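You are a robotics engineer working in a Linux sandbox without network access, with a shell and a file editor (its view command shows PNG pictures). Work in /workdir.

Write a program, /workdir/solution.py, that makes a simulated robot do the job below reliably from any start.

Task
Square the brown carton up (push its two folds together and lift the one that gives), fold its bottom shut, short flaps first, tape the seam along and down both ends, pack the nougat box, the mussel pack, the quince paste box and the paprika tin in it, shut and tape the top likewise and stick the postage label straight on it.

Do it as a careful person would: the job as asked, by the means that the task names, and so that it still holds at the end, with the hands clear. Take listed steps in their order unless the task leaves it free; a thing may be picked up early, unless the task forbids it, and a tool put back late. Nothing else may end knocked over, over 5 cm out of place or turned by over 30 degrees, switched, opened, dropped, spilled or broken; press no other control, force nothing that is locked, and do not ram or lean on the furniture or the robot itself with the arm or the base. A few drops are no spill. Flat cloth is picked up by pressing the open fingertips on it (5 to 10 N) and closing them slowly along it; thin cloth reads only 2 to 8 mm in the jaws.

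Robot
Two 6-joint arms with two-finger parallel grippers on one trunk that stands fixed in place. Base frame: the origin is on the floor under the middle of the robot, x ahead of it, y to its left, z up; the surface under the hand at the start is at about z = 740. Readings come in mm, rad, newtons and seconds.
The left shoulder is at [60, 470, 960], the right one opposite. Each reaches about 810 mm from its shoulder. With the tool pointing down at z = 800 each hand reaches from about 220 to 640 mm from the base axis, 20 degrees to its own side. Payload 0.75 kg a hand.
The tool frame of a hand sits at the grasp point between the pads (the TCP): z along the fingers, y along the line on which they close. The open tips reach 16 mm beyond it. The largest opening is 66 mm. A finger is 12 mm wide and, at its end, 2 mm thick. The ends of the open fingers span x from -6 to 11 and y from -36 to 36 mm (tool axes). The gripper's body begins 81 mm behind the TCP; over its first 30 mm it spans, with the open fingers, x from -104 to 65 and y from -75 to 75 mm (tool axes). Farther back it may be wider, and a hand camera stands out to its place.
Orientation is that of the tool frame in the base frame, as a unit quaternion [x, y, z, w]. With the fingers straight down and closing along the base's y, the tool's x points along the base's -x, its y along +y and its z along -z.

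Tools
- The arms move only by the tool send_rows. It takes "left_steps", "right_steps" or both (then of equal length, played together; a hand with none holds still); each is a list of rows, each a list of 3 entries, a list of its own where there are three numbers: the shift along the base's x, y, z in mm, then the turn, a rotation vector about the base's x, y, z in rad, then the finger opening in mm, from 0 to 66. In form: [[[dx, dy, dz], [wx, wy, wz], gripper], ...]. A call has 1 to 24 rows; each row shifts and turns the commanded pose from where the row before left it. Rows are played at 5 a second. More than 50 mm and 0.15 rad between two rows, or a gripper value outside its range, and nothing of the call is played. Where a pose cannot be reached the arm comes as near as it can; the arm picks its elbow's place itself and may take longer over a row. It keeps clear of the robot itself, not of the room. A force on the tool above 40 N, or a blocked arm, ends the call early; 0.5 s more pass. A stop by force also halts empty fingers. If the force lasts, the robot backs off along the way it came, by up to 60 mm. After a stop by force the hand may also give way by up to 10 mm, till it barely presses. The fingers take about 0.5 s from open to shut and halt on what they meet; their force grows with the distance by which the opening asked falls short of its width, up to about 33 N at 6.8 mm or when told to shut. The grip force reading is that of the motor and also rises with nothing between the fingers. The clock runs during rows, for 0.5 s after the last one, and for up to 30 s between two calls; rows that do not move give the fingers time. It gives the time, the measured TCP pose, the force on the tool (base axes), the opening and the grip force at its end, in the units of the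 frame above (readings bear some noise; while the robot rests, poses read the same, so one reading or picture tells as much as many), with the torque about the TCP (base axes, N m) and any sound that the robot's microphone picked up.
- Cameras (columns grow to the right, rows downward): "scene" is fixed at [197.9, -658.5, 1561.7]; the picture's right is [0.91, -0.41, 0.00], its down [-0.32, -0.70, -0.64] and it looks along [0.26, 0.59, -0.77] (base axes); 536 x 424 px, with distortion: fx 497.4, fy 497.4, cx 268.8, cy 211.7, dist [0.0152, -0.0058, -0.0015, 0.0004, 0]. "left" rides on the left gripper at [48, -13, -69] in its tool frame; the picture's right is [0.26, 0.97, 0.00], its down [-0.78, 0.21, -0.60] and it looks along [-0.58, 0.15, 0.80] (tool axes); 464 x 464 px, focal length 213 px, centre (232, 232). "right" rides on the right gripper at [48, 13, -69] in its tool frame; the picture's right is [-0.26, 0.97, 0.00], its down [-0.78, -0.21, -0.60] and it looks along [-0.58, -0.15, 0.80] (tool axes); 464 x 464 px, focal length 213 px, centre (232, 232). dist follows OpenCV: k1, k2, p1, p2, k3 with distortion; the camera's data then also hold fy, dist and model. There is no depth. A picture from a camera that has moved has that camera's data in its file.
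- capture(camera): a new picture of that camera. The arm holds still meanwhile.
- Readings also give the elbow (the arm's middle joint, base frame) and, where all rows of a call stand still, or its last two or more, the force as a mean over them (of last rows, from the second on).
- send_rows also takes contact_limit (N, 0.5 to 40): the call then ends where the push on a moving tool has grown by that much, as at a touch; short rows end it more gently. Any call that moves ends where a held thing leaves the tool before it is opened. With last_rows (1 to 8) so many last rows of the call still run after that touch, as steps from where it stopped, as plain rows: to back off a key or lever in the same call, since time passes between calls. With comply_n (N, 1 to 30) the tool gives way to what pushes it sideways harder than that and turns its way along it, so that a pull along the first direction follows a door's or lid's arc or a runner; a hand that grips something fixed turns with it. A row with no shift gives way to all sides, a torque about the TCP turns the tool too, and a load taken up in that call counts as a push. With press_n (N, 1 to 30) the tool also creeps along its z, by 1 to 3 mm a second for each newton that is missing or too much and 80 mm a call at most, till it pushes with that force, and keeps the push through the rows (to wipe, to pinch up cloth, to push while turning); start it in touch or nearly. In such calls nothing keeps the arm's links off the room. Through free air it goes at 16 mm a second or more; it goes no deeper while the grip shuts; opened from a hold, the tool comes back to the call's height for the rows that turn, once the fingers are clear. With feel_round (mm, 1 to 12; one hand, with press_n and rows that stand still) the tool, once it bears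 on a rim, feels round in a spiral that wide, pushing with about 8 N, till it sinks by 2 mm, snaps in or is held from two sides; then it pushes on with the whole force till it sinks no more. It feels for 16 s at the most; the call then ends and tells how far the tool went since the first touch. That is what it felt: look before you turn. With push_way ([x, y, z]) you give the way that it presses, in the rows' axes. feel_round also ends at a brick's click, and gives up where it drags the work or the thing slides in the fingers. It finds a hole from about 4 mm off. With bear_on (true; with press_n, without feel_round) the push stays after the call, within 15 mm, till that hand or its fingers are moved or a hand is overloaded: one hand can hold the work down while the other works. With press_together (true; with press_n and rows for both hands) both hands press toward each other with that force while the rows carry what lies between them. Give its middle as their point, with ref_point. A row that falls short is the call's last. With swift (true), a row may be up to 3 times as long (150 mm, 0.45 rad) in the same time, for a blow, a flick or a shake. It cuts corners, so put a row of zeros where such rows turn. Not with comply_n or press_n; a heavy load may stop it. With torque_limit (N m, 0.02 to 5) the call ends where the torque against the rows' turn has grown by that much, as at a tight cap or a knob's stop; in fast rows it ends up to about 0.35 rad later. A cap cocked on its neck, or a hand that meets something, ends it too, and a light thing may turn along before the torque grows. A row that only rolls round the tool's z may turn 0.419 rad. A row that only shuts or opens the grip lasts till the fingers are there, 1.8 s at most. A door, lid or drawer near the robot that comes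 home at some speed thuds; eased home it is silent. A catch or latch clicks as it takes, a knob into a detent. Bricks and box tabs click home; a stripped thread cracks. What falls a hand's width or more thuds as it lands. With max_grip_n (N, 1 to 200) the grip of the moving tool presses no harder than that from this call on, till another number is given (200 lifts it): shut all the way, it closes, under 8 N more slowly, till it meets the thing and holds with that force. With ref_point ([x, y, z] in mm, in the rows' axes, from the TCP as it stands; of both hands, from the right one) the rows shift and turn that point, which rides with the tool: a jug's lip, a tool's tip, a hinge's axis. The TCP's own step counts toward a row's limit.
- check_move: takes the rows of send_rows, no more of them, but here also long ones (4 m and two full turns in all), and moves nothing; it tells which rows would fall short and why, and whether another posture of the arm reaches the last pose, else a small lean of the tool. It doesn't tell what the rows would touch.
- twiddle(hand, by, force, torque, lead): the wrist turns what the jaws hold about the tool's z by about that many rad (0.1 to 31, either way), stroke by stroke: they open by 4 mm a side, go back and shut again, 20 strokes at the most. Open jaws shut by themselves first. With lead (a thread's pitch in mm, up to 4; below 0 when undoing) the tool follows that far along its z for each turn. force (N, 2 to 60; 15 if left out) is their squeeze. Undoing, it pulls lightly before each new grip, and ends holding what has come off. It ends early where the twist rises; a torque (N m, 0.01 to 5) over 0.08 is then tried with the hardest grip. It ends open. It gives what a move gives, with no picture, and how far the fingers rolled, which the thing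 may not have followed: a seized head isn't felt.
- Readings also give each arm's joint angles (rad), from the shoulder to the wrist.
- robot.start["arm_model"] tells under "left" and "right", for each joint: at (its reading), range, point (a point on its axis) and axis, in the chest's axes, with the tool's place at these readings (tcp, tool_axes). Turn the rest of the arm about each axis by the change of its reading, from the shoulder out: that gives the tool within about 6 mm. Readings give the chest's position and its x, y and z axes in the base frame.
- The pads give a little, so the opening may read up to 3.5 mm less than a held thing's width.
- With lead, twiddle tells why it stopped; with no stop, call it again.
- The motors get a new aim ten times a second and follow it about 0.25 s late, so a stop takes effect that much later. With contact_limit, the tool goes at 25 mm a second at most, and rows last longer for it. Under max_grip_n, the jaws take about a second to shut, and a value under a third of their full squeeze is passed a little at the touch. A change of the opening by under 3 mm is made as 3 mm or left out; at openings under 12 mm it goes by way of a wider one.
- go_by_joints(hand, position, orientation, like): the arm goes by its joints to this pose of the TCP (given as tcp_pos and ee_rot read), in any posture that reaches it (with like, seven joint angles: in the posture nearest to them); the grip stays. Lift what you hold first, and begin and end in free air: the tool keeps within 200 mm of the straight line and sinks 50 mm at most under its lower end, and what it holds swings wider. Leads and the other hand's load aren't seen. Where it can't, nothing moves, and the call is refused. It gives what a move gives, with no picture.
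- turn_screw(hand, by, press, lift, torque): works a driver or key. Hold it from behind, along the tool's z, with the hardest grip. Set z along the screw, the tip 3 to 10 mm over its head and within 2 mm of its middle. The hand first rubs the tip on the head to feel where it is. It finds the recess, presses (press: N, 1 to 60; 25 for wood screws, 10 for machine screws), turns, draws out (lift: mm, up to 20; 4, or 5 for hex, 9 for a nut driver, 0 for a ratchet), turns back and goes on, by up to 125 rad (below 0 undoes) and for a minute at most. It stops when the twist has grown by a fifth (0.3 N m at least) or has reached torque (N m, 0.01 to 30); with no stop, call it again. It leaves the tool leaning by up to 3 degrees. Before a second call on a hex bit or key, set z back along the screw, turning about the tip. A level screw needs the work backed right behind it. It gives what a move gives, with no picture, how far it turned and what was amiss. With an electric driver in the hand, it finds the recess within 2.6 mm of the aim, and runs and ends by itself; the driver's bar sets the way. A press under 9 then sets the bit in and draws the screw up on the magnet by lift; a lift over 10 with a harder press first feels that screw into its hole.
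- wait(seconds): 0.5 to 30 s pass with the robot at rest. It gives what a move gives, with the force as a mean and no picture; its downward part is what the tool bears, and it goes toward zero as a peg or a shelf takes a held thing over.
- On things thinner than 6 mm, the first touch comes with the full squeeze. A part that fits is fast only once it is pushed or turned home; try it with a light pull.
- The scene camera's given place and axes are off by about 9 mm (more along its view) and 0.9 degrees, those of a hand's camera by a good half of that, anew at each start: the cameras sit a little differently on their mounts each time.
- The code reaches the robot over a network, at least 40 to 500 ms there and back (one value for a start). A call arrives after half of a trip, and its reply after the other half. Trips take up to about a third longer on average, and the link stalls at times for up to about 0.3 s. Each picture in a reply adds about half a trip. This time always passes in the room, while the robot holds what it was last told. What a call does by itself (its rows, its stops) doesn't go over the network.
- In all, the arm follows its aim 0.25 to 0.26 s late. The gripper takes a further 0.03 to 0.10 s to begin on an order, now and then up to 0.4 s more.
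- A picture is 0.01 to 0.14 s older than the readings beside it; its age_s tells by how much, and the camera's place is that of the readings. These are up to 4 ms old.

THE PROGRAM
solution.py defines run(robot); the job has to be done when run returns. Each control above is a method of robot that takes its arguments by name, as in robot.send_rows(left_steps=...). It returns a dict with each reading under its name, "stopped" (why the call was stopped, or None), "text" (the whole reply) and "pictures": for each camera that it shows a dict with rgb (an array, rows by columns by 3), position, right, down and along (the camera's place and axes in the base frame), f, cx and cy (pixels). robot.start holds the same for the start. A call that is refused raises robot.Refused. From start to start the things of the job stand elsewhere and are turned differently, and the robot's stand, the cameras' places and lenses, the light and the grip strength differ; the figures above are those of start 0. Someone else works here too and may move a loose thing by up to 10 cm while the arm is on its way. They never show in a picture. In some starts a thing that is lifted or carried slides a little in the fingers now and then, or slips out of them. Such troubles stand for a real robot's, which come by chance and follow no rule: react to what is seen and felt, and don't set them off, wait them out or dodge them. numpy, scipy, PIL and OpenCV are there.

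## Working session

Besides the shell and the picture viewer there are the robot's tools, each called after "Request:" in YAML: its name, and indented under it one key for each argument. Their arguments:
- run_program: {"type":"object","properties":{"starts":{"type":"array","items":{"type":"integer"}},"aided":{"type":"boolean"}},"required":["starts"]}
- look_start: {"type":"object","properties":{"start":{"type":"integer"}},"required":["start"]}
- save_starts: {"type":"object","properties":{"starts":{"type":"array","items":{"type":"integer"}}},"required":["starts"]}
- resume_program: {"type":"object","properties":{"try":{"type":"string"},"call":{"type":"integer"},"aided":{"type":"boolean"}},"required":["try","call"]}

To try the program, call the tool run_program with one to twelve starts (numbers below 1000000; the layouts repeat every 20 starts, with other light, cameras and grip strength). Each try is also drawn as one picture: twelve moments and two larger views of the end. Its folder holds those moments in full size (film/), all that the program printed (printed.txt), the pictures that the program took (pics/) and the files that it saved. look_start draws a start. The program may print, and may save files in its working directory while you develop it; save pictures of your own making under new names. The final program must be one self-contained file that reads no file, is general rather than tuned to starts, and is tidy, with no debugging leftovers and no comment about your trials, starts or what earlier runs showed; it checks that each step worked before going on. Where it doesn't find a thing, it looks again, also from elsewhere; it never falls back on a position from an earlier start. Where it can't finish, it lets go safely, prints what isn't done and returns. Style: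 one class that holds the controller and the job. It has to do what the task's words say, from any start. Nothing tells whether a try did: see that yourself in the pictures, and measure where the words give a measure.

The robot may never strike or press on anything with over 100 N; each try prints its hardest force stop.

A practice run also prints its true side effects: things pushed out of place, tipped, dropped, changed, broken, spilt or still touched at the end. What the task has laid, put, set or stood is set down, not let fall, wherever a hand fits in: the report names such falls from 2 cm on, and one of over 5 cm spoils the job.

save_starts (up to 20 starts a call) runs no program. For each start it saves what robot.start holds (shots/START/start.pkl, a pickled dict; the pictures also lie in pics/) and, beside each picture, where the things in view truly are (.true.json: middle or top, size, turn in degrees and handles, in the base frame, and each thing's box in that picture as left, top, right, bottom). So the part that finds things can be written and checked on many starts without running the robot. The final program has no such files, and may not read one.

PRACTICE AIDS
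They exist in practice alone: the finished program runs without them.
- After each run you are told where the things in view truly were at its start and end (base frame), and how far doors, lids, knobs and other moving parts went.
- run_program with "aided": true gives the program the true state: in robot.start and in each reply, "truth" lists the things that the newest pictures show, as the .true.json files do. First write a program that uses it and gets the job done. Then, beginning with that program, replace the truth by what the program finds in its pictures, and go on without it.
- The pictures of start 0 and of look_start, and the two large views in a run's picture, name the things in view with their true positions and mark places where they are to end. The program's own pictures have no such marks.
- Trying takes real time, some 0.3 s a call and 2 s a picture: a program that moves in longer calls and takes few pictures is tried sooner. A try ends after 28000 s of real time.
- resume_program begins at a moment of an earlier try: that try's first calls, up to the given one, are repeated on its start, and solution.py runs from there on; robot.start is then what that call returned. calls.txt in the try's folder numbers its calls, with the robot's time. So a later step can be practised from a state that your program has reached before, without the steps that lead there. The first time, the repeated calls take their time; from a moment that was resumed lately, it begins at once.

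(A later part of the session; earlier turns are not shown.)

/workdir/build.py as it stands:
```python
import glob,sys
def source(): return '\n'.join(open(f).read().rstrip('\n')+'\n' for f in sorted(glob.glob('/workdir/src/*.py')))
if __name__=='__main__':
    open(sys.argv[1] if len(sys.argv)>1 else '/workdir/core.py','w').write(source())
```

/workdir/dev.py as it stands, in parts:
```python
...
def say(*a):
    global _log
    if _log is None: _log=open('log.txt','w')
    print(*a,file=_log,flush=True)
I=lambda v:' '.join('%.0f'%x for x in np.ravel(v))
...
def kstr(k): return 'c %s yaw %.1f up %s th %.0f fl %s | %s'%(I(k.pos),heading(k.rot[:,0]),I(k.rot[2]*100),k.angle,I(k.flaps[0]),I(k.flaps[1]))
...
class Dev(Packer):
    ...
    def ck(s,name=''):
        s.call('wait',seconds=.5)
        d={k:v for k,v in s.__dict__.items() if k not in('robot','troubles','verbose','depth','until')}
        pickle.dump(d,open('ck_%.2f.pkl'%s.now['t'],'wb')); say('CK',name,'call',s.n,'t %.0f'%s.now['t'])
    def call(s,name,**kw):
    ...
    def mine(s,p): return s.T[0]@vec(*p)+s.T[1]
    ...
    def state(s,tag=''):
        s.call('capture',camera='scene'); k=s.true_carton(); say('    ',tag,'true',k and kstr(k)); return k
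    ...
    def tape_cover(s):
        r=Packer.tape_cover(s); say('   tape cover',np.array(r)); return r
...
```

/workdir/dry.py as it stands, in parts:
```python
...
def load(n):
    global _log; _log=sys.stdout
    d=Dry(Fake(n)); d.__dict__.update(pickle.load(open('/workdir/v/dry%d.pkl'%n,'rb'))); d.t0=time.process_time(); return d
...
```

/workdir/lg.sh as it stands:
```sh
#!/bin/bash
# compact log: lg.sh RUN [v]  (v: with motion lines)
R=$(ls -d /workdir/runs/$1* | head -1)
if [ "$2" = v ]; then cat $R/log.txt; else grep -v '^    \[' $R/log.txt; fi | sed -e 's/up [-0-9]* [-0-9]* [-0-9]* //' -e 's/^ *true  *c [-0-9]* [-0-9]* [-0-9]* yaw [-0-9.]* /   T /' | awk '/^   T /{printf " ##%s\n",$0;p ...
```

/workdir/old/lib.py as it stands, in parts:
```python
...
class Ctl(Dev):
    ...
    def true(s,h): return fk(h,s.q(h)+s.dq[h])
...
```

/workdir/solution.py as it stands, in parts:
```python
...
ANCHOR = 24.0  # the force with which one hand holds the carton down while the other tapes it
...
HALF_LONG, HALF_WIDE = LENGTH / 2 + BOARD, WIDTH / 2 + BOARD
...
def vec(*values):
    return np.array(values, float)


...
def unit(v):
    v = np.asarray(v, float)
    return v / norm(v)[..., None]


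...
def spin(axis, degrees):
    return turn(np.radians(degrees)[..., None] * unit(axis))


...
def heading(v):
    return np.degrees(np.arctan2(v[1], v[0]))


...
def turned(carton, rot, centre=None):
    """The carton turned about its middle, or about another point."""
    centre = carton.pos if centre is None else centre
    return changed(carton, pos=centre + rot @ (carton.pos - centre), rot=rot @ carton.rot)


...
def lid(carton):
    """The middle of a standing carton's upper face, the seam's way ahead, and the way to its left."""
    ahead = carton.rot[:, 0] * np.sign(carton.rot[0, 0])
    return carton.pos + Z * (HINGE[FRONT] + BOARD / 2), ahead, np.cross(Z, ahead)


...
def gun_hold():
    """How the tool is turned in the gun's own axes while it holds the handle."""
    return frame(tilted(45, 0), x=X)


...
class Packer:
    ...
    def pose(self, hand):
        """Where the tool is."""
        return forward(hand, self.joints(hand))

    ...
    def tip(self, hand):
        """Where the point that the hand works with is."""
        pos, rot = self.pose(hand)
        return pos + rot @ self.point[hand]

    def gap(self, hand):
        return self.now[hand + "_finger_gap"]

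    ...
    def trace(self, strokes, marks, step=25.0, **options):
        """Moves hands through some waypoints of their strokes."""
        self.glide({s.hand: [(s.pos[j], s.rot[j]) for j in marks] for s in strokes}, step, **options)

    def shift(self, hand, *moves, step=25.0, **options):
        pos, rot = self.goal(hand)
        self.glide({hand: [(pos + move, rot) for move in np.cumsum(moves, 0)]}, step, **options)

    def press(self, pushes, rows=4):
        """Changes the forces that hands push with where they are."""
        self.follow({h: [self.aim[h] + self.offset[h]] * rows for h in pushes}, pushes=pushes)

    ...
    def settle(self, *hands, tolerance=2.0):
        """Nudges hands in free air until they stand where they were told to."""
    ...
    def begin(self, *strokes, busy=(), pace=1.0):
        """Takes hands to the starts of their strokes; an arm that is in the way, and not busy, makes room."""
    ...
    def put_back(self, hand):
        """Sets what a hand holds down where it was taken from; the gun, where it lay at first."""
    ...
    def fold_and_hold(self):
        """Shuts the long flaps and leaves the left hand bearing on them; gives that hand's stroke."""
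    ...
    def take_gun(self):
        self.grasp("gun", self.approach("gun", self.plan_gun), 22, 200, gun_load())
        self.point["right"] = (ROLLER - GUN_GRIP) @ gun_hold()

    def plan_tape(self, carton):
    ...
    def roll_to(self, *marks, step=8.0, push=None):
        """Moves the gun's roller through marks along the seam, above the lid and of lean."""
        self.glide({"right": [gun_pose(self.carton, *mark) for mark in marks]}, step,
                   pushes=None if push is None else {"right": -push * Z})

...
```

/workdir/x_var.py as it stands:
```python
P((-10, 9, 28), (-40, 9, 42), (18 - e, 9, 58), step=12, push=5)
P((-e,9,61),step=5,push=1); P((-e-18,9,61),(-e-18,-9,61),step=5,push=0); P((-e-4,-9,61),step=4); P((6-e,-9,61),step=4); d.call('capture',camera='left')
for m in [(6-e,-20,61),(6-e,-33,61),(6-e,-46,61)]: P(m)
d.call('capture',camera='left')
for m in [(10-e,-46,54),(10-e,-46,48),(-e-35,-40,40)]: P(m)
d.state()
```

View /workdir/v/m.png

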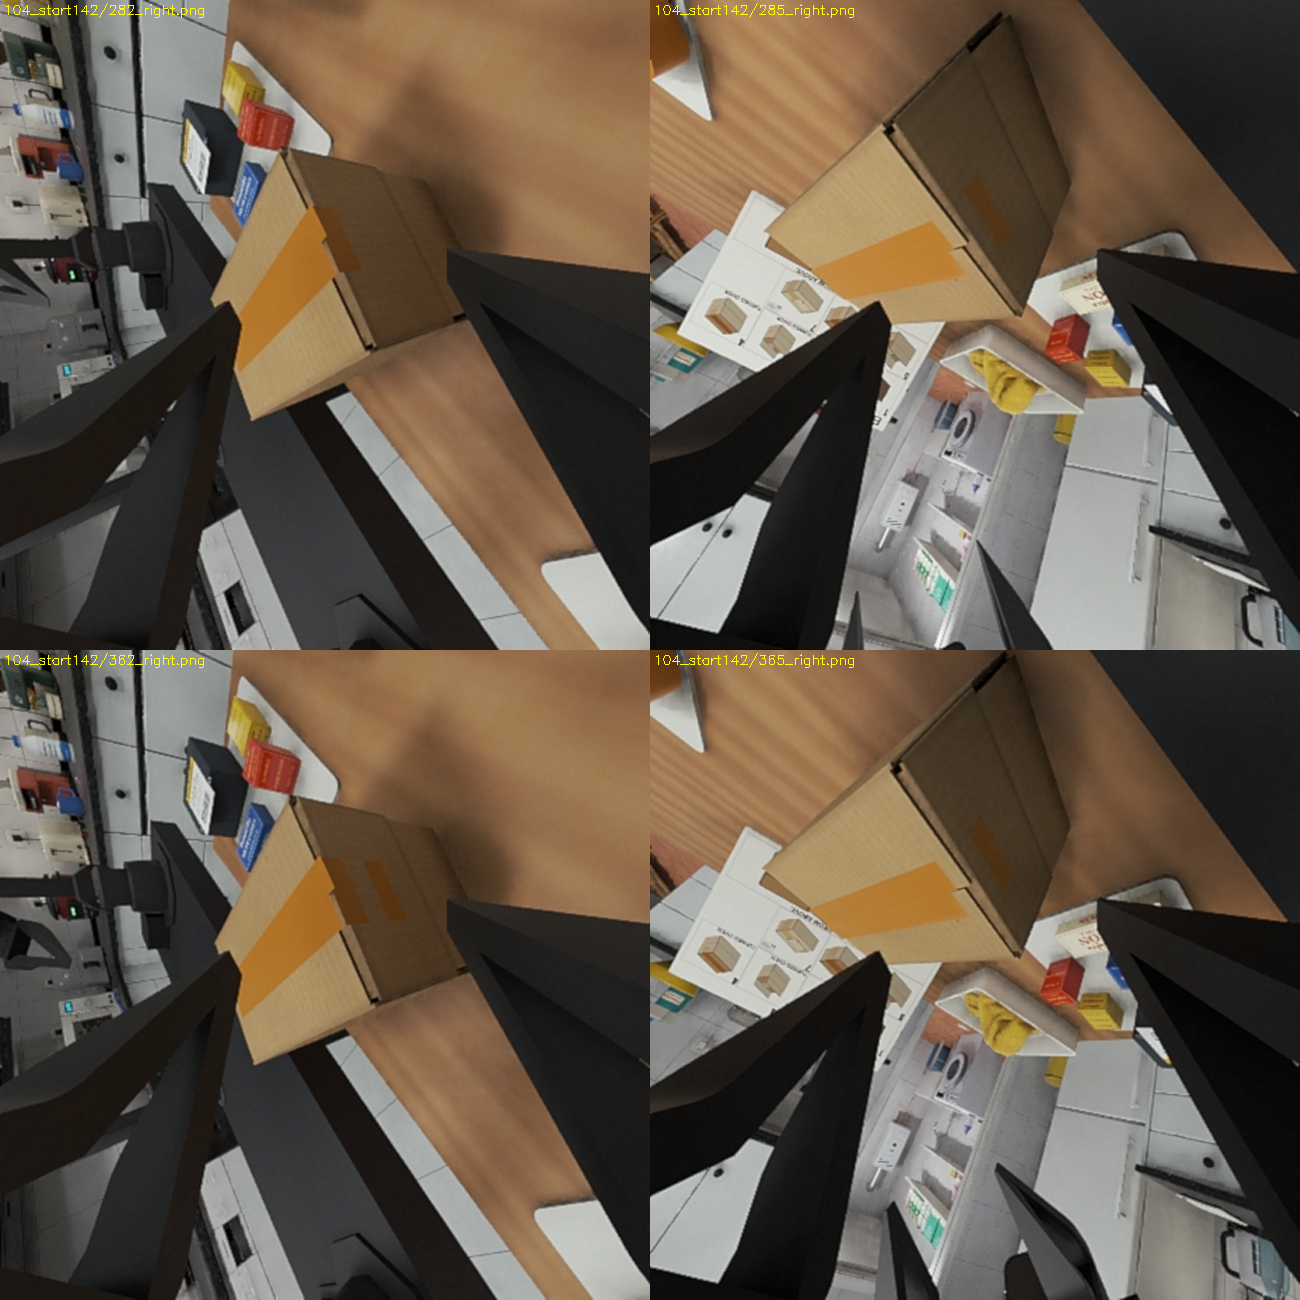

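```bash
cd /workdir; W=170 ./lg.sh 104_start142 v | awk '/\[200\] spot gun/,/\[247\] fit/' ; echo; W=170 ./lg.sh 104_start152 v | awk '/spot gun/{n++} n==1' | head -48
```

```text
   [200] spot gun moved 1.5 e 0.64 c 0.61 418 -510 780 -5 err -0 1 -0 -0.8 tilt 0
    [201] approach:1489 r 361 -522 808 e -1 1 -2 F -6 0 5 gap 60.0 
    [204] grasp:1509 r 367 -522 769 e 3 1 -1 F -3 -0 9 gap 60.0 
    [208] grasp:1513 r 365 -523 771 e -0 0 1 F -1 -1 2 gap 22.0 
    [209] grasp:1521 r 362 -522 786 e -3 1 -5 F 4 1 -18 gap 22.0 
    [210] grasp:1522 r 359 -524 879 e -6 -1 -12 F 8 -3 -18 gap 21.7 
    [213] start_tape:2043 r 521 -204 1043 e -1 -1 -16 F 12 3 -2 gap 21.7 
    [215] start_tape:2046 r 486 -190 1063 e 6 -6 -6 F 19 3 -2 gap 22.8 
    [216] start_tape:2047 r 477 -186 1118 e 2 -4 -6 F 15 4 -0 gap 23.2 rip
    [217] start_tape:2049 r 466 -181 1128 e 2 -4 -6 F 13 3 3 gap 23.2 rip
    [218] start_tape:2049 r 461 -177 1136 e -3 -0 -4 F -10 -5 -11 gap 21.7 
    [219] start_tape:2052 r 448 -170 1130 e -1 0 -10 F 14 6 2 gap 21.7 
    [220] start_tape:2053 r 437 -168 1127 e -4 -1 7 F 8 3 13 gap 22.0 rip
    [221] run_tape:2064 r 374 -141 1125 e -2 -4 6 F 9 4 13 gap 22.0 rip
    [222] run_tape:2066 l 312 -132 927 e -1 -1 -0 F -9 10 5 gap 0.0 
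    [223] run_tape:2067 l 340 -66 927 e 1 -0 -0 F 3 -2 5 gap 0.0 
    [224] run_tape:2068 l 340 -66 927 e 1 -0 -1 F 8 -10 25 gap 0.0 
    [225] run_tape:2069 r 149 -36 1044 e -1 -1 -10 F 3 -8 -0 gap 23.2 rip, rip, rip, rip
    [226] run_tape:2070 r 126 -25 1039 e -1 -1 -7 F 4 -10 -2 gap 22.8 
    [227] run_tape:2071 r 108 -19 1027 e -2 -2 -9 F -1 2 1 gap 22.0 
    [228] run_tape:2072 r 123 -25 1026 e -6 1 -10 F -8 14 -6 gap 22.0 
  [229] ! heard snap, rip
    [229] run_tape:2073 r 127 -27 1016 e -7 -0 -10 F -9 13 -5 gap 22.4 snap, rip
    [230] run_tape:2074 r 141 -33 1042 e -3 -1 -12 F -0 3 -11 gap 22.8 
  [231] ! heard snap
    [231] run_tape:2075 r 131 -30 1147 e -3 2 -16 F 1 -2 -10 gap 22.8 snap
    [232] run_tape:2076 l 340 -65 927 e 1 1 -1 F -7 6 6 gap 0.0 
    [233] run_tape:2077 l 350 -38 986 e 1 2 -1 F -3 -0 -6 gap 0.0 
    [237] put_back:1537 r 364 -523 787 e -1 0 -4 F -6 0 5 gap 22.0 
    [240] put_back:1539 r 368 -523 772 e 4 1 4 F -8 2 19 gap 22.0 
    [241] let_go:1525 r 368 -524 769 e 3 -0 1 F -4 2 4 gap 59.7 
    [242] put_back:1542 r 353 -524 867 e -2 -0 -4 F 7 -4 -8 gap 59.7 
   [247] fit 0.36 c 361 -141 864 yaw -24.6 th 90 fl 90 90 90 90 | 0 0 0 0 (lrs, 0 s) ##   T th 87 fl 90 91 90 91 | 1 -0 -0 -0  err -1 -0 0 -2.3

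   [200] spot gun moved 2.7 e 0.54 c 0.57 507 -577 776 372 err -1 0 0 -0.3 tilt 0
    [201] approach:1489 r 457 -605 805 e 1 0 -2 F -7 4 6 gap 59.8 
    [204] grasp:1509 r 460 -605 767 e 1 -0 0 F -6 4 7 gap 59.8 
    [205] grasp:1513 r 461 -605 767 e 2 -0 1 F -5 3 8 gap 21.8 
    [206] grasp:1521 r 456 -604 779 e -3 2 -8 F 7 -6 -15 gap 21.8 
    [207] grasp:1522 r 458 -602 876 e -2 3 -11 F -0 1 -13 gap 21.8 
    [210] start_tape:2043 r 559 -239 1044 e 2 -0 -11 F 14 2 -1 gap 21.8 
    [213] start_tape:2046 r 524 -224 1059 e 5 -9 -6 F 22 1 -2 gap 22.5 rip
    [214] start_tape:2047 r 516 -219 1111 e 3 -7 -10 F 10 -2 -8 gap 22.5 rip, rip
    [215] start_tape:2049 r 503 -206 1123 e -0 -0 -7 F 17 6 3 gap 21.8 
    [216] start_tape:2052 r 489 -197 1124 e -0 -0 -7 F 16 7 3 gap 21.8 
    [217] start_tape:2053 r 478 -193 1120 e -3 -1 4 F 12 5 12 gap 21.8 rip
    [218] run_tape:2064 r 421 -159 1119 e -0 -4 4 F 10 6 12 gap 21.8 rip
    [219] run_tape:2066 l 353 -144 923 e -1 -1 -1 F -2 3 4 gap 0.0 
    [220] run_tape:2067 l 387 -81 923 e 1 1 -1 F 2 -1 4 gap 0.0 
    [221] run_tape:2068 l 388 -81 922 e 1 1 -2 F 6 -8 25 gap 0.0 
    [222] run_tape:2069 r 209 -27 1044 e 1 -1 -5 F 3 -11 -0 gap 22.2 rip, rip, rip, rip
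    [223] run_tape:2070 r 187 -14 1037 e 0 -1 -5 F 3 -13 -2 gap 22.2 rip
    [224] run_tape:2071 r 170 -4 1023 e -2 -1 -9 F -0 3 1 gap 21.8 
    [225] run_tape:2072 r 183 -12 1024 e -7 2 -8 F -8 18 -4 gap 22.0 rip
    [226] run_tape:2073 r 185 -13 1016 e -8 3 -7 F -9 18 -3 gap 22.0 rip
    [227] run_tape:2074 r 201 -24 1037 e -2 -1 -12 F 0 1 -11 gap 22.2 rip
  [228] ! heard snap
    [228] run_tape:2075 r 191 -20 1146 e -2 2 -14 F 2 0 -11 gap 22.2 snap
    [229] run_tape:2076 l 388 -79 923 e 1 2 -1 F -3 4 4 gap 0.0 
    [230] run_tape:2077 l 399 -57 984 e -1 -0 0 F 0 -1 -6 gap 0.0 
    [234] put_back:1537 r 459 -606 783 e -1 -1 -4 F -8 4 6 gap 21.8 
    [238] put_back:1539 r 460 -606 769 e 1 -1 5 F -8 5 7 gap 21.8 
    [239] let_go:1525 r 461 -606 769 e 2 -1 5 F -6 4 7 gap 59.8 
    [240] put_back:1542 r 448 -604 863 e -1 1 -3 F -0 1 -8 gap 59.8 
   [245] fit 0.39 c 406 -156 860 yaw -30.9 th 90 fl 90 90 90 90 | 0 0 0 0 (lrs, 1 s) ##   T th 87 fl 90 91 90 90 | 1 0 -0 -0  err -2 2 0 0.0
   tape cover [1. 1. 1. 1.]
== turning it over t 498
  place 396 -184 -2 strain 2.2 now 406 -156 -31 strain 6.9 (6 s)
CK roll_over  call 251 t 505
   [260] fit 0.31 c 405 -154 860 yaw -31.1 th 90 fl 90 90 90 90 | 0 0 0 0 (lrs, 0 s) ##   T th 87 fl 90 91 90 90 | 1 0 0 -0  err -2 4 0 -0.2
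    [261] roll_over:2174 l 454 -67 846 e 2 -4 1 F -1 2 3 gap 0.0 | r 351 -247 846 e -0 -1 -1 F -7 -4 6 
    [264] roll_over:2176 l 446 -72 843 e -1 1 -3 F -10 11 4 gap 0.0 | r 357 -237 845 e -1 -1 -1 F -8 -5 5 
    [265] roll_over:2177 l 445 -73 841 e -2 1 -4 F 0 22 3 gap 0.0 | r 360 -236 847 e 2 0 0 F -15 -18 8 
    [266] roll_over:2182 l 443 -71 853 e -3 3 -13 F 16 4 -11 gap 0.0 | r 360 -234 870 e 1 1 2 F -11 -17 -9 
    [267] roll_over:2182 l 442 -71 868 e -5 3 -17 F 9 12 -11 gap 0.0 | r 363 -235 888 e 3 1 3 F -18 -15 6 
    [268] roll_over:2182 l 442 -71 886 e -5 3 -13 F 8 12 -9 gap 0.0 | r 363 -237 900 e 2 0 2 F -17 -14 7 
    [269] roll_over:2182 l 442 -71 893 e -5 3 -12 F 7 12 -8 gap 0.0 | r 366 -238 904 e 5 -1 3 F -4 -11 8 
    [270] roll_over:2182 l 442 -71 894 e -5 3 -9 F 9 13 3 gap 0.0 | r 365 -237 897 e 5 -2 2 F -4 -14 6 
    [271] roll_over:2182 l 443 -71 884 e -4 2 -7 F 9 14 4 gap 0.0 | r 363 -236 883 e 4 -2 -0 F -2 -16 5 
    [272] roll_over:2182 l 442 -71 886 e -4 3 -8 F 6 15 -7 gap 0.0 | r 363 -236 887 e 4 -2 -0 F -2 -15 -10 
    [273] roll_over:2182 l 443 -71 883 e -3 2 -7 F 12 13 4 gap 0.0 | r 361 -235 882 e 2 -1 0 F -2 -14 6 
    [274] roll_over:2182 l 443 -71 881 e -4 3 -8 F 9 12 3 gap 0.0 | r 361 -235 880 e 3 -1 -1 F -4 -14 -12 
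```

```bash
cd /workdir; grep CK runs/104_start142/log.txt | head -12; grep offsets runs/104_start1*/log.txt | cut -c1-190; python3 - <<'E'
import json
d=json.load(open('runs/104_start142/pics/230_right.true.json')) if False else None
import glob
print(glob.glob('shots/2/pics/*true*'))
for t in json.load(open(glob.glob('shots/2/pics/*scene*true*')[0])):
    if 'gun' in t['name'] or 'tape' in t['name']: print(t)
E
ls *.py; cat runs/104_start142/printed.txt | tail -20 | cut -c1-400
```

```text
CK open_up  call 55 t 154
CK stand_up  call 87 t 208
CK bend_square  call 105 t 242
CK carry 358 -153 call 123 t 295
CK crease 1 call 138 t 317
CK crease 3 call 159 t 356
CK seal  call 180 t 396
CK seal  call 258 t 543
CK seal  call 340 t 700
CK seal  call 413 t 842
CK seal  call 492 t 996
CK seal  call 570 t 1144
runs/104_start142/log.txt:offsets [array([ 1.88, -0.36, -0.02, -3.65, -0.29,  1.55]), array([ 0.23,  0.02, -0.52, -2.38,  2.86, -4.45])] c 467 -180 746 yaw -74.8 up 0 0 100 th 0 fl 0 0 0 0 |
runs/104_start145/log.txt:offsets [array([ 0.79, -0.03,  0.06, -1.2 ,  0.17, -0.11]), array([-0.83,  0.39, -0.12,  1.44,  1.75,  1.08])] c 347 -304 743 yaw -93.9 up 0 0 100 th 0 fl 0 0 0 0 |
runs/104_start150/log.txt:offsets [array([-0.1 , -0.27,  0.96, -1.91,  0.13, -2.28]), array([ 0.04,  0.22,  0.04,  2.21, -1.81, -4.98])] c 356 -372 742 yaw -72.0 up 0 0 100 th 0 fl 0 0 0 0 |
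runs/104_start151/log.txt:offsets [array([ 0.7 ,  0.17, -0.06, -1.55, -2.82,  1.08]), array([-2.13,  0.13, -0.35,  4.59, -0.39, -0.66])] c 497 -213 742 yaw -99.3 up 0 0 100 th 0 fl 0 0 0 0 |
runs/104_start152/log.txt:offsets [array([ 0.45,  0.14, -0.07, -1.04, -0.04,  0.39]), array([ 0.71,  0.51, -0.32, -2.47, -0.02,  0.35])] c 507 -223 742 yaw -55.5 up 0 0 100 th 0 fl 0 0 0 0 |
runs/104_start156/log.txt:offsets [array([-1.5 ,  0.17, -0.44,  2.87,  1.6 ,  0.66]), array([ 1.14,  0.22,  0.07, -2.62, -1.85,  0.77])] c 473 -333 743 yaw -100.0 up 0 0 100 th 0 fl 0 0 0 0 
runs/104_start158/log.txt:offsets [array([ 0.75, -0.32,  0.7 , -3.54,  2.52,  1.05]), array([ 1.01,  0.1 , -0.18, -1.45,  1.16,  0.33])] c 465 -300 745 yaw -85.8 up 0 0 100 th 0 fl 0 0 0 0 |
runs/104_start159/log.txt:offsets [array([ 0.24, -0.14,  0.38, -0.14,  0.77,  1.76]), array([-0.07,  0.13,  0.24, -0.37,  1.41, -2.92])] c 439 -320 742 yaw -95.1 up 0 0 100 th 0 fl 0 0 0 0 |
['shots/2/pics/000_scene.true.json', 'shots/2/pics/000_right.true.json', 'shots/2/pics/000_left.true.json']
build.py
ck1.py
ck2.py
ckl.py
core.py
crop.py
dev.py
dry.py
e1.py
ed.py
fl.py
fl2.py
fl3.py
ft.py
fv.py
mem.py
mkmap.py
mont.py
q.py
solution.py
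stub_dev.py
sv.py
t10.py
t11.py
t11b.py
t12.py
t13.py
t14.py
t15.py
t16.py
t5.py
t6.py
t7.py
t8.py
t9.py
topview.py
tv.py
vt.py
x_roll.py
x_tape.py
x_var.py
seal: the tape does not reach down both ends
seal: the tape does not reach down both ends
seal: the tape does not reach down both ends
seal: the tape does not reach down both ends
seal: the tape does not reach down both endsTraceback (most recent call last):
  File "<stdin>", line 6, in <module>
TypeError: string indices must be integers, not 'str'
```

```bash
cd /workdir; cat x_tape.py; cat q.py | head -30; python3 - <<'E'
import json
d=json.load(open('shots/2/pics/000_scene.true.json'))
print(d.keys())
for t in d['things']:
    if 'gun' in t['name'] or 'tape' in t['name']: print(t)
E
```

```text
exec(open('/workdir/dev.py').read())
def probe(d,*marks,pic=True,**k):
    v=d.verbose; d.verbose=False
    h=d.roll_to(*marks,**k); top,ahead,left=lid(d.carton); F=np.column_stack([ahead,left,Z])
    enc=(d.tip('right')-top)@F; line='%-16s enc %s F %s gap %.1f'%(I(marks[-1]),I(enc),I(vec(*d.now['right_force'])@F),d.gap('right'))
    if pic:
        r=d.call('capture',camera='scene'); t={x['name']:x for x in r['truth']}.get('red tape gun')
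        if t:
            top2,a2,l2=lid(d.k0); F2=np.column_stack([a2,l2,Z]); c=(d.mine(t['centre'])-top2)@F2; w=unit(c-(d.mine(t['handles'][0])-top2)@F2)
            side=unit(np.cross(w,-Y)); side=side*np.sign(np.cross(w,side)@-Y); x=np.cos(.185)*w-np.sin(.185)*side; y=np.sin(.185)*w+np.cos(.185)*side
            line+=' | true %s lean %.0f side %.1f'%(I(c+141.5*x-50.5*y),np.degrees(np.arctan2(x[0],-x[2])),np.degrees(np.arcsin(w[1])))
    say('  ',line,h); d.verbose=v; return h
def to_corner(d):
    hold=d.fold_and_hold(); d.take_gun(); d.k0=d.state(); edge=HALF_LONG; top,ahead,_=lid(d.carton); self=d
    self.begin(self.plan_tape(self.carton), busy=("left",))
    self.roll_to((edge + 30, -60, 0), step=20); self.settle("right")
    self.roll_to((edge + 14, -60, 0), (edge - 15, -50, 0), step=4)
    self.roll_to((edge - 15, 8, 0), (edge - 15, 16, 2))
    for above in (24, 30, 36, 42):
        self.roll_to((edge - 20, above, 4), step=4)
        if (self.tip("right") - top) @ ahead < edge - 15 and self.gap("right") < 22.4: break
    self.roll_to((edge - 30, above, 6)); self.roll_to((edge - 32, 9, 8), step=4, push=6); self.roll_to((30, 9, 15), step=12)
    self.press({"left": np.zeros(3)}, 2); self.trace([hold], [15, 16, 17], 12); self.press({"left": -ANCHOR * Z}, 3)
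    return hold
def finish(d,hold):
    d.shift("right", vec(-10, 0, 110)); d.press({"left": np.zeros(3)}, 2); d.trace([hold], [18]); d.put_back('right'); d.tape_cover()
def run(robot):
    d=Dev(robot); d.verbose=False
    try:
        hold=to_corner(d); e=HALF_LONG; P=lambda *m,**k:probe(d,*m,**k); exec(open('/workdir/x_var.py').read()); finish(d,hold)
    except Exception: say(traceback.format_exc())
import sys; sys.argv=sys.argv[:1]
exec(open('/workdir/dry.py').read())
d=load(11); d.talk=2; name='nougat box'; print(d.things[name].place,kstr(d.carton))
t=d.plan_relay('left',name); print(t.strain,t.grip)
pts,bad=d.meeting_spots(); i=np.argsort(bad)[[0,5,30,100]]; print(pts[i],bad[i])
for k in i[:2]:
    for yaw in (0,45,90,135):
        pl=vec(*pts[k],yaw); print(pl,d.room_for(placed(d.things[name].shape.edges[:,:3],pl)+20*Z))
        for f in (lambda:d.plan_relay('left',name,pl),lambda:d.plan_pack(d.carton,name,'right',pl)):
            try: print(' ok %.1f'%f().strain)
            except RuntimeError: pass
dict_keys(['time_s', 'things'])
```

```bash
cd /workdir; cat x_var.py; python3 - <<'E'
import pickle,glob
d=pickle.load(open(sorted(glob.glob('/workdir/runs/104_start142/spot_*.pkl'))[0],'rb')) if False else None
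import json
for n in range(20):
    for f in glob.glob('shots/%d/pics/*true.json'%n):
        for t in json.load(open(f))['things']:
            if 'gun' in t['name']: print(n,t); raise SystemExit
E
```

```text
P((-10, 9, 28), (-40, 9, 42), (18 - e, 9, 58), step=12, push=5)
P((-e,9,61),step=5,push=1); P((-e-18,9,61),(-e-18,-9,61),step=5,push=0); P((-e-4,-9,61),step=4); P((6-e,-9,61),step=4); d.call('capture',camera='left')
for m in [(6-e,-20,61),(6-e,-33,61),(6-e,-46,61)]: P(m)
d.call('capture',camera='left')
for m in [(10-e,-46,54),(10-e,-46,48),(-e-35,-40,40)]: P(m)
d.state()
19 {'name': 'red tape gun', 'centre': [411.0, -663.0, 777.0], 'size': [307.0, 125.0, 58.0], 'yaw': 6.0, 'tilt': 0, 'foot_top_z': [748.0, 806.0], 'handles': [[320.0, -689.0, 777.0]], 'box': [482, 116, 541, 239]}
```

```bash
cd /workdir; cat > x_tape.py <<'E'
exec(open('/workdir/dev.py').read())
def probe(d,*marks,**k):
    d.heard=''; d.roll_to(*marks,**k); top,ahead,left=lid(d.carton); F=np.column_stack([ahead,left,Z])
    enc=(d.tip('right')-top)@F; R=F.T@d.pose('right')[1]@gun_hold().T
    line='%-12s enc %s ax %s F %s gap %.1f'%(I(marks[-1]),I(enc),I(np.degrees(R[[0,2],2])),I(vec(*d.now['right_force'])@F),d.gap('right'))
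    h=d.heard; r=d.call('capture',camera='scene'); t={x['name']:x for x in r['truth']}.get('red tape gun')
    if t:
        top2,a2,l2=lid(d.k0); F2=np.column_stack([a2,l2,Z]); c=(d.mine(t['centre'])-top2)@F2; w=unit(c-(d.mine(t['handles'][0])-top2)@F2)
        side=unit(np.cross(w,-Y)); side=side*np.sign(np.cross(w,side)@-Y); x=np.cos(.185)*w-np.sin(.185)*side; y=np.sin(.185)*w+np.cos(.185)*side
        line+=' | true %s lean %.0f side %.1f tilt %s yaw %.0f'%(I(c+141.5*x-50.5*y),np.degrees(np.arctan2(x[0],-x[2])),np.degrees(np.arcsin(w[1])),t['tilt'],t['yaw']+heading(d.T[0][:,0])-heading(a2))
    say('  ',line,h)
def run(robot):
    d=Dev(robot); d.verbose=False; self=d
    try:
        hold=d.fold_and_hold(); d.take_gun(); d.k0=d.state(); e=edge=HALF_LONG; top,ahead,_=lid(d.carton); P=lambda *m,**k:probe(d,*m,**k)
        say(kstr(d.carton)); d.ck('tape')
        exec(open('/workdir/x_var.py').read())
        d.shift("right", vec(-10, 0, 110)); d.press({"left": np.zeros(3)}, 2); d.trace([hold], [18]); d.put_back('right'); d.tape_cover()
    except Exception: say(traceback.format_exc())
E
cat > x_var.py <<'E'
self.begin(self.plan_tape(self.carton), busy=("left",))
P((edge + 30, -49, 0), step=20); self.settle("right"); P((edge + 30, -49, 0)); d.call('capture',camera='right'); d.call('capture',camera='left')
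P((edge + 14, -49, 0),step=4); P((edge - 15, -39, 0), step=4)
for z in (-27,-15,-3,8): P((edge-15,z,0))
P((edge - 15, 16, 2))
for above in (24, 30, 36, 42):
    P((edge - 20, above, 4), step=4)
    if (self.tip("right") - top) @ ahead < edge - 15 and self.gap("right") < 22.4: break
P((edge - 30, above, 6)); P((edge - 32, 9, 8), step=4, push=6); P((30, 9, 15), step=12)
self.press({"left": np.zeros(3)}, 2); self.trace([hold], [15, 16, 17], 12); self.press({"left": -ANCHOR * Z}, 3)
for m in (-10, 9, 28), (-40, 9, 42), (-65,9,50), (18 - edge, 9, 58): P(m, step=12, push=5)
P((-edge, 9, 61), step=5, push=1); P((-edge - 18, 9, 61), (-edge - 18, 0, 61), step=5, push=0); P((3 - edge, 0, 61), step=4)
P((-edge - 15, 0, 61), (-edge - 15, -10, 61),step=4); P((7 - edge, -10, 61), step=4)
P((7 - edge, -22, 61)); P((7 - edge, -34, 61)); P((10 - edge, -34, 48)); P((-edge - 35, -30, 40))
E
cp x_tape.py solution.py
```

```text
(no output)
```

Request:
resume_program:
  try: "104_start142"
  call: 180
  aided: true

```text
start 142: the program ran to its end; ended at 545 s after 111 calls; force stops 0; side effects: none; picture: runs/105_start142/film.png
truly, at the start (base frame, mm): brown carton middle [450.0, -105.0, 742.0], turned -74.0 degrees; nougat box middle [337.0, 97.0, 759.0], turned -7.0 degrees; brown carton inside top [410.0, -117.0, 816.0], turned -74.0 degrees; mussel pack middle [335.0, 184.0, 762.0], turned -12.0 degrees; quince paste box middle [474.0, 263.0, 766.0], turned -13.0 degrees; paprika tin middle [456.0, 145.0, 781.0], turned -3.0 degrees; postage label middle [353.0, 297.0, 823.0], turned -9.0 degrees; parcel board middle [391.0, 215.0, 744.0], turned -9.0 degrees; label feeder middle [357.0, 323.0, 785.0], turned -9.0 degrees; brown carton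 left bottom flap middle [363.0, -96.0, 748.0], turned to 0.0 degrees (shut 90.0, open 0.0); brown carton front bottom flap middle [369.0, -128.0, 742.0], turned to 0.0 degrees (shut 90.0, open 0.0); brown carton left wall middle [441.0, -74.0, 748.0], turned to 2.0 degrees (shut 90.0, open 0.0); brown carton left top flap middle [519.0, -51.0, 748.0], turned to 0.0 degrees (shut 90.0, open 0.0); brown carton back bottom flap middle [409.0, -268.0, 751.0], turned to 0.0 degrees (shut 90.0, open 0.0); brown carton front top flap middle [532.0, -81.0, 742.0], turned to 0.0 degrees (shut 90.0, open 0.0); brown carton back wall middle [490.0, -244.0, 751.0], turned to 178.0 degrees (shut 90.0, open 0.0)
truly, at the end (base frame, mm): brown carton middle [332.0, -205.0, 861.0], turned -23.0 degrees; nougat box middle [337.0, 97.0, 759.0], turned -7.0 degrees; brown carton inside top [361.0, -137.0, 904.0], turned -23.0 degrees; mussel pack middle [335.0, 184.0, 762.0], turned -12.0 degrees; quince paste box middle [474.0, 263.0, 766.0], turned -13.0 degrees; paprika tin middle [456.0, 145.0, 781.0], turned -3.0 degrees; postage label middle [353.0, 297.0, 823.0], turned -9.0 degrees; brown carton back bottom flap middle [382.0, -105.0, 909.0], turned to 90.4 degrees (shut 90.0, open 0.0); brown carton left bottom flap middle [299.0, -112.0, 905.0], turned to 90.5 degrees (shut 90.0, open 0.0); brown carton back wall middle [396.0, -71.0, 861.0], turned to 92.6 degrees (shut 90.0, open 0.0); brown carton front bottom flap middle [347.0, -171.0, 909.0], turned to 90.3 degrees (shut 90.0, open 0.0); brown carton left wall middle [266.0, -97.0, 861.0], turned to 87.4 degrees (shut 90.0, open 0.0); brown carton right bottom flap middle [429.0, -164.0, 905.0], turned to 91.4 degrees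 (shut 90.0, open 0.0); brown carton right wall middle [463.0, -179.0, 861.0], turned to 87.4 degrees (shut 90.0, open 0.0); brown carton left top flap middle [266.0, -96.0, 780.0], turned to -0.2 degrees (shut 90.0, open 0.0); brown carton front top flap middle [333.0, -205.0, 776.0], turned to 1.2 degrees (shut 90.0, open 0.0)
truly, parts that move: brown carton left bottom flap turns from 90 (shut) to 0 (open) degrees: 0 at the start, 0 to 153.5 on the way, 90.5 at the end; brown carton front bottom flap turns from 90 (shut) to 0 (open) degrees: 0 at the start, 0 to 90.5 on the way, 90.3 at the end; brown carton left wall turns from 90 (shut) to 0 (open) degrees: 2 at the start, 2 to 135 on the way, 87.4 at the end; brown carton left top flap turns from 90 (shut) to 0 (open) degrees: 0 at the start, -0.2 to 0 on the way, -0.2 at the end; brown carton back bottom flap turns from 90 (shut) to 0 (open) degrees: 0 at the start, -1.5 to 90.4 on the way, 90.4 at the end; brown carton front top flap turns from 90 (shut) to 0 (open) degrees: 0 at the start, 0 to 1.5 on the way, 1.2 at the end; brown carton back wall turns from 90 (shut) to 0 (open) degrees: 178 at the start, 45 to 178 on the way, 92.6 at the end; brown carton back top flap turns from 90 (shut) to 0 (open) degrees: 0 at the start, 0 to 1.4 on the way, 0.1 at the end
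```

```bash
cd /workdir; cat $(ls -d runs/105* | head -1)/log.txt | cut -c1-200
```

```text
loaded /workdir/runs/104_start142/ck_395.90.pkl
   [186] fit 0.31 c 361 -146 864 yaw -21.5 up 0 -100 0 th 88 fl 0 90 -6 90 | 0 0 0 0 (lrs, 0 s)
         true    c 363 -144 864 yaw -21.0 up -0 -100 0 th 87 fl 0 89 -1 92 | 0 -0 1 -0  err -2 -2 0 -0.5
   [195] fit 0.32 c 362 -139 864 yaw -25.5 up 0 -100 0 th 90 fl 90 90 90 90 | 0 0 0 0 (rs, 1 s)
         true    c 361 -141 864 yaw -23.3 up -0 -100 -0 th 87 fl 90 91 87 92 | 2 -0 0 -0  err 1 1 0 -2.1
   [198] fit 0.36 c 361 -140 864 yaw -24.9 up 0 -100 0 th 90 fl 90 90 90 90 | 0 0 0 0 (rsrs, 1 s)
         true    c 361 -141 864 yaw -23.3 up -0 -100 -0 th 87 fl 90 91 87 92 | 2 -0 0 -0  err -0 0 0 -1.6
   [200] spot gun moved 1.5 e 0.64 c 0.59 418 -511 780 -5 err -0 0 -0 -0.8 tilt 0
      true c 361 -141 864 yaw -23.4 up 0 -100 0 th 87 fl 90 91 87 92 | 2 -0 0 -0
c 361 -140 864 yaw -24.9 up 0 -100 0 th 90 fl 90 90 90 90 | 0 0 0 0
CK tape call 211 t 442
   139 -49 0    enc 134 -6 -63 ax 0 2 F 8 6 -1 gap 21.7 | true 132 6 -69 lean -1 side 2.6 tilt 93 yaw 111 
   139 -49 0    enc 139 -1 -47 ax 1 0 F 1 1 -10 gap 21.7 | true 137 14 -51 lean 0 side 4.5 tilt 94 yaw 87 
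   123 -49 0    enc 122 -2 -52 ax 0 0 F 14 12 -2 gap 21.7 | true 121 11 -55 lean -0 side 3.7 tilt 94 yaw 92 
   94 -39 0     enc 106 -6 -45 ax 1 1 F 16 11 -2 gap 22.8 | true 122 7 -52 lean 7 side 3.2 tilt 94 yaw 31 
   94 -27 0     enc 105 -6 -34 ax 1 1 F 6 2 -11 gap 22.8 | true 120 9 -40 lean 6 side 3.8 tilt 94 yaw 30 
   94 -15 0     enc 105 -7 -23 ax 1 1 F 6 3 -11 gap 22.8 | true 120 7 -30 lean 7 side 3.2 tilt 94 yaw 29 
   94 -3 0      enc 103 -8 -9 ax 1 1 F 4 0 -12 gap 22.8 | true 119 7 -15 lean 7 side 3.2 tilt 94 yaw 27 
   94 8 0       enc 103 -7 1 ax 0 1 F 4 -1 -11 gap 22.8 | true 120 5 -6 lean 7 side 2.7 tilt 94 yaw 27 
   94 16 2      enc 99 -5 10 ax 0 1 F 13 10 2 gap 23.2 | true 116 8 4 lean 8 side 3.1 tilt 94 yaw 25 
   89 24 4      enc 94 -5 19 ax 0 1 F 13 10 3 gap 22.8 | true 109 8 15 lean 9 side 3.1 tilt 94 yaw 19 
   89 30 4      enc 84 -3 26 ax 0 0 F -7 -8 -12 gap 21.7 | true 79 9 21 lean 2 side 2.7 tilt 93 yaw 52 
   79 30 6      enc 74 -3 21 ax 0 1 F 10 12 1 gap 21.7 | true 70 8 15 lean 4 side 2.0 tilt 92 yaw 33 
   77 9 8       enc 73 -0 17 ax 0 -1 F 6 6 14 gap 22.0 | true 69 7 12 lean 7 side 2.7 tilt 93 yaw 23 rip
   30 9 15      enc 35 -1 15 ax 1 -1 F 5 8 14 gap 22.0 | true 37 6 12 lean 17 side 2.1 tilt 92 yaw 6 rip
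   -10 9 28     enc -10 -5 7 ax 0 1 F 2 4 5 gap 23.2 | true 8 1 11 lean 34 side -0.7 tilt 90 yaw -1 rip, rip
   -40 9 42     enc -40 -4 2 ax 0 1 F 2 1 6 gap 23.2 | true -22 3 12 lean 48 side -1.0 tilt 89 yaw -1 rip
   -65 9 50     enc -68 -4 -0 ax -0 1 F 7 -7 -2 gap 23.2 | true -50 4 12 lean 56 side -1.5 tilt 89 yaw -1 rip
   -91 9 58     enc -94 -3 -3 ax 0 1 F 6 -8 -0 gap 23.2 | true -78 6 12 lean 64 side -0.9 tilt 89 yaw -1 rip
   -109 9 61    enc -111 -5 1 ax -0 1 F 8 -7 -2 gap 22.8 | true -100 9 11 lean 65 side -0.3 tilt 90 yaw -0 
   -127 0 61    enc -131 -6 -13 ax -1 1 F -1 -0 1 gap 22.0 | true -134 4 -22 lean 57 side -1.8 tilt 89 yaw -2 
   -106 0 61    enc -116 -3 -16 ax -0 0 F -13 9 -6 gap 22.4 | true -122 2 -29 lean 55 side -2.3 tilt 90 yaw -2 
   -124 -10 61  enc -129 -6 -24 ax -1 1 F -1 -0 1 gap 22.4 | true -135 2 -36 lean 55 side -2.1 tilt 90 yaw -3 
  [265] ! heard snap, rip
   -102 -10 61  enc -112 -5 -27 ax -0 1 F -14 8 -6 gap 22.8 | true -123 2 -44 lean 53 side -2.0 tilt 90 yaw -3 snap, rip
   -102 -22 61  enc -111 -4 -36 ax -1 0 F -5 1 2 gap 22.8 | true -122 1 -52 lean 53 side -2.5 tilt 90 yaw -2 
   -102 -34 61  enc -111 -3 -48 ax -0 0 F -5 -2 2 gap 22.8 | true -121 1 -64 lean 53 side -2.5 tilt 90 yaw -2 
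   -99 -34 48   enc -107 -5 -49 ax -1 1 F -9 10 -7 gap 23.2 | true -124 -0 -65 lean 39 side -2.6 tilt 90 yaw -3 
   -144 -30 40  enc -148 -6 -44 ax -0 1 F -2 2 -10 gap 23.2 | true -165 10 -57 lean 32 side 0.2 tilt 90 yaw -0 
  [275] ! heard snap
   tape cover [0.92 0.   0.86 0.67]
```

```bash
cd /workdir; cat > x_t2.py <<'E'
exec(open('/workdir/x_tape.py').read().split('def run')[0])
def run(robot):
    d=Dev(robot); d.verbose=False; self=d
    try:
        e=edge=HALF_LONG; top,ahead,left=lid(d.carton); P=lambda *m,**k:probe(d,*m,**k)
        exec(open('/workdir/x_var.py').read())
    except Exception: say(traceback.format_exc())
E
cat > x_var.py <<'E'
self.begin(self.plan_tape(self.carton), busy=("left",))
K=d.carton
for depth,lean,yaw in ((15,0,0),(15,-8,0),(15,0,4),(15,0,-4),(25,0,0),(25,-8,0),(35,-8,0),(8,0,0),(8,-8,0)):
    say('== depth',depth,'lean',lean,'yaw',yaw); d.carton=turned(K,spin(Z,float(yaw)),top+edge*ahead)
    d.roll_to((edge + 30, -49, lean), step=20); self.settle("right")
    P((edge + 14, -49, lean),(edge - depth, -39, lean), step=4)
    P((edge-depth,-5,lean))
    P((edge+30,-5,lean),(edge+70,-5,lean),step=12)
    say('grip force',d.now['right_grasp_force'])
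d.carton=K; d.state()
E
cp x_t2.py solution.py
```

```text
(no output)
```

Request:
resume_program:
  try: "105_start142"
  call: 211
  aided: true

```text
start 142: the program ran to its end; ended at 554 s after 82 calls; force stops 0; side effects: carton front bottom is still touched; pc gun is still touched; carton back bottom is still touched; picture: runs/106_start142/film.png
truly, at the start (base frame, mm): brown carton middle [450.0, -105.0, 742.0], turned -74.0 degrees; nougat box middle [337.0, 97.0, 759.0], turned -7.0 degrees; brown carton inside top [410.0, -117.0, 816.0], turned -74.0 degrees; mussel pack middle [335.0, 184.0, 762.0], turned -12.0 degrees; quince paste box middle [474.0, 263.0, 766.0], turned -13.0 degrees; paprika tin middle [456.0, 145.0, 781.0], turned -3.0 degrees; postage label middle [353.0, 297.0, 823.0], turned -9.0 degrees; parcel board middle [391.0, 215.0, 744.0], turned -9.0 degrees; label feeder middle [357.0, 323.0, 785.0], turned -9.0 degrees; brown carton left bottom flap middle [363.0, -96.0, 748.0], turned to 0.0 degrees (shut 90.0, open 0.0); brown carton front bottom flap middle [369.0, -128.0, 742.0], turned to 0.0 degrees (shut 90.0, open 0.0); brown carton left wall middle [441.0, -74.0, 748.0], turned to 2.0 degrees (shut 90.0, open 0.0); brown carton left top flap middle [519.0, -51.0, 748.0], turned to 0.0 degrees (shut 90.0, open 0.0); brown carton back bottom flap middle [409.0, -268.0, 751.0], turned to 0.0 degrees (shut 90.0, open 0.0); brown carton front top flap middle [532.0, -81.0, 742.0], turned to 0.0 degrees (shut 90.0, open 0.0); brown carton back wall middle [490.0, -244.0, 751.0], turned to 178.0 degrees (shut 90.0, open 0.0)
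truly, at the end (base frame, mm): brown carton middle [332.0, -206.0, 861.0], turned -23.0 degrees; nougat box middle [337.0, 97.0, 759.0], turned -7.0 degrees; brown carton inside top [361.0, -137.0, 904.0], turned -23.0 degrees; mussel pack middle [335.0, 184.0, 762.0], turned -12.0 degrees; quince paste box middle [474.0, 263.0, 766.0], turned -13.0 degrees; paprika tin middle [456.0, 145.0, 781.0], turned -3.0 degrees; postage label middle [353.0, 297.0, 823.0], turned -9.0 degrees; brown carton left bottom flap middle [299.0, -113.0, 904.0], turned to 92.3 degrees (shut 90.0, open 0.0); brown carton front bottom flap middle [346.0, -171.0, 909.0], turned to 90.4 degrees (shut 90.0, open 0.0); brown carton back bottom flap middle [381.0, -105.0, 912.0], turned to 86.7 degrees (shut 90.0, open 0.0); brown carton left wall middle [265.0, -97.0, 861.0], turned to 87.4 degrees (shut 90.0, open 0.0); red tape gun middle [587.0, -229.0, 1005.0], turned 115.0 degrees; brown carton back wall middle [395.0, -71.0, 861.0], turned to 92.6 degrees (shut 90.0, open 0.0); brown carton right bottom flap middle [429.0, -164.0, 905.0], turned to 90.8 degrees (shut 90.0, open 0.0); brown carton left top flap middle [265.0, -97.0, 780.0], turned to -0.2 degrees (shut 90.0, open 0.0); brown carton front top flap middle [332.0, -205.0, 776.0], turned to 1.4 degrees (shut 90.0, open 0.0)
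truly, parts that move: brown carton left bottom flap turns from 90 (shut) to 0 (open) degrees: 0 at the start, 0 to 92.4 on the way, 92.3 at the end; brown carton front bottom flap turns from 90 (shut) to 0 (open) degrees: 0 at the start, 0 to 90.4 on the way, 90.4 at the end; brown carton left wall turns from 90 (shut) to 0 (open) degrees: 2 at the start, 2 to 87.4 on the way, 87.4 at the end; brown carton left top flap turns from 90 (shut) to 0 (open) degrees: 0 at the start, -0.2 to 0 on the way, -0.2 at the end; brown carton back bottom flap turns from 90 (shut) to 0 (open) degrees: 0 at the start, -1.4 to 90.3 on the way, 86.7 at the end; brown carton front top flap turns from 90 (shut) to 0 (open) degrees: 0 at the start, 0 to 1.5 on the way, 1.4 at the end; brown carton back wall turns from 90 (shut) to 0 (open) degrees: 178 at the start, 92.6 to 178 on the way, 92.6 at the end; brown carton right bottom flap turns from 90 (shut) to 0 (open) degrees: 89.4 at the start, 89.4 to 90.8 on the way, 90.8 at the end
```

```bash
cd /workdir; cat $(ls -d runs/106* | head -1)/log.txt | cut -c1-200
```

```text
loaded /workdir/runs/105_start142/ck_442.40.pkl
== depth 15 lean 0 yaw 0
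   94 -39 0     enc 106 -7 -45 ax 0 1 F 15 10 -3 gap 22.8 | true 120 6 -51 lean 6 side 3.0 tilt 94 yaw 31 
   94 -5 0      enc 104 -7 -12 ax 0 1 F 5 2 -11 gap 22.8 | true 122 6 -19 lean 7 side 2.9 tilt 94 yaw 27 rip
   179 -5 0     enc 175 -5 -13 ax -0 1 F -13 -9 -9 gap 21.7 | true 175 8 -19 lean -0 side 3.6 tilt 94 yaw 97 
grip force 21.5
== depth 15 lean -8 yaw 0
  [222] ! heard snap
   94 -39 -8    enc 104 -5 -48 ax 0 1 F 17 11 -3 gap 22.8 | true 122 8 -60 lean -1 side 3.4 tilt 94 yaw 106 
   94 -5 -8     enc 103 -6 -17 ax 1 1 F 6 3 -11 gap 23.2 | true 121 8 -28 lean -1 side 3.4 tilt 94 yaw 103 rip
   179 -5 -8    enc 175 -5 -14 ax 0 1 F -15 -10 -11 gap 21.7 | true 174 7 -21 lean -9 side 3.4 tilt 94 yaw 154 
grip force 21.5
== depth 15 lean 0 yaw 4
  [231] ! heard snap
   94 -39 0     enc 106 -4 -43 ax 0 0 F 16 9 -3 gap 22.8 | true 121 16 -53 lean 7 side 5.2 tilt 95 yaw 36 
   94 -5 0      enc 105 -6 -9 ax 1 1 F 5 1 -12 gap 23.2 | true 122 15 -19 lean 7 side 4.8 tilt 94 yaw 33 rip
   179 -5 0     enc 175 -3 -12 ax -0 1 F -14 -9 -11 gap 21.7 | true 173 18 -22 lean -1 side 4.0 tilt 94 yaw 99 
grip force 21.6
== depth 15 lean 0 yaw -4
  [241] ! heard snap
   94 -39 0     enc 107 -4 -42 ax 1 0 F 13 11 -3 gap 22.4 | true 122 6 -55 lean 7 side 3.2 tilt 95 yaw 33 
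   94 -5 0      enc 105 -6 -11 ax 1 1 F 5 2 -11 gap 22.8 | true 120 4 -24 lean 6 side 2.4 tilt 94 yaw 27 
   179 -5 0     enc 176 -5 -11 ax 0 1 F -12 -10 -9 gap 21.7 | true 177 -2 -24 lean 0 side 2.6 tilt 94 yaw 91 
grip force 21.3
== depth 25 lean 0 yaw 0
   84 -39 0     enc 102 -7 -46 ax 0 0 F 17 11 -2 gap 23.2 | true 122 7 -61 lean 9 side 3.4 tilt 95 yaw 27 
   84 -5 0      enc 99 -8 -11 ax 1 1 F 6 3 -11 gap 23.6 | true 121 7 -26 lean 9 side 3.4 tilt 93 yaw 21 rip
   179 -5 0     enc 175 -5 -12 ax -0 1 F -12 -9 -10 gap 21.7 | true 176 9 -27 lean -0 side 3.7 tilt 94 yaw 100 
grip force 21.9
== depth 25 lean -8 yaw 0
  [259] ! heard snap
   84 -39 -8    enc 101 -7 -45 ax 0 0 F 19 11 -2 gap 23.6 | true 121 11 -66 lean 0 side 5.2 tilt 95 yaw 84 
   84 -5 -8     enc 99 -8 -14 ax 1 1 F 7 2 -12 gap 23.9 | true 120 8 -33 lean 1 side 4.1 tilt 94 yaw 74 rip
   179 -5 -8    enc 173 -4 -11 ax 0 1 F -15 -11 -10 gap 21.7 | true 172 19 -29 lean -8 side 6.9 tilt 97 yaw 140 
grip force 21.4
== depth 35 lean -8 yaw 0
  [269] ! heard snap
   74 -39 -8    enc 93 -8 -46 ax 1 0 F 19 10 -3 gap 24.3 | true 122 15 -71 lean 3 side 6.4 tilt 95 yaw 59 
   74 -5 -8     enc 91 -9 -15 ax 1 1 F 8 1 -10 gap 24.7 | true 121 11 -39 lean 3 side 5.1 tilt 93 yaw 50 rip
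   179 -5 -8    enc 176 -4 -12 ax 0 1 F -15 -10 -10 gap 21.7 | true 175 12 -34 lean -8 side 5.7 tilt 95 yaw 146 
grip force 21.3
== depth 8 lean 0 yaw 0
  [277] ! heard snap
   101 -39 0    enc 112 -4 -45 ax -0 0 F 15 10 -3 gap 22.0 | true 119 14 -67 lean 4 side 6.1 tilt 97 yaw 56 
   101 -5 0     enc 110 -4 -11 ax 0 1 F 4 2 -12 gap 22.4 | true 120 16 -35 lean 4 side 6.3 tilt 97 yaw 55 
   179 -5 0     enc 176 -3 -11 ax -0 1 F -13 -9 -11 gap 21.7 | true 177 15 -34 lean -0 side 6.4 tilt 97 yaw 91 
grip force 21.3
== depth 8 lean -8 yaw 0
   101 -39 -8   enc 108 -4 -50 ax 0 1 F 16 10 -2 gap 22.8 | true 121 19 -78 lean -3 side 7.4 tilt 97 yaw 109 
   101 -5 -8    enc 106 -4 -17 ax 0 1 F 4 2 -11 gap 22.8 | true 121 16 -45 lean -2 side 6.2 tilt 97 yaw 107 
   179 -5 -8    enc 172 -2 -12 ax -0 1 F -16 -10 -11 gap 21.7 | true 168 19 -37 lean -9 side 7.2 tilt 97 yaw 138 
grip force 21.7
      true c 361 -141 864 yaw -23.2 up -0 -100 -0 th 87 fl 90 91 87 92 | 1 -0 0 -0
```

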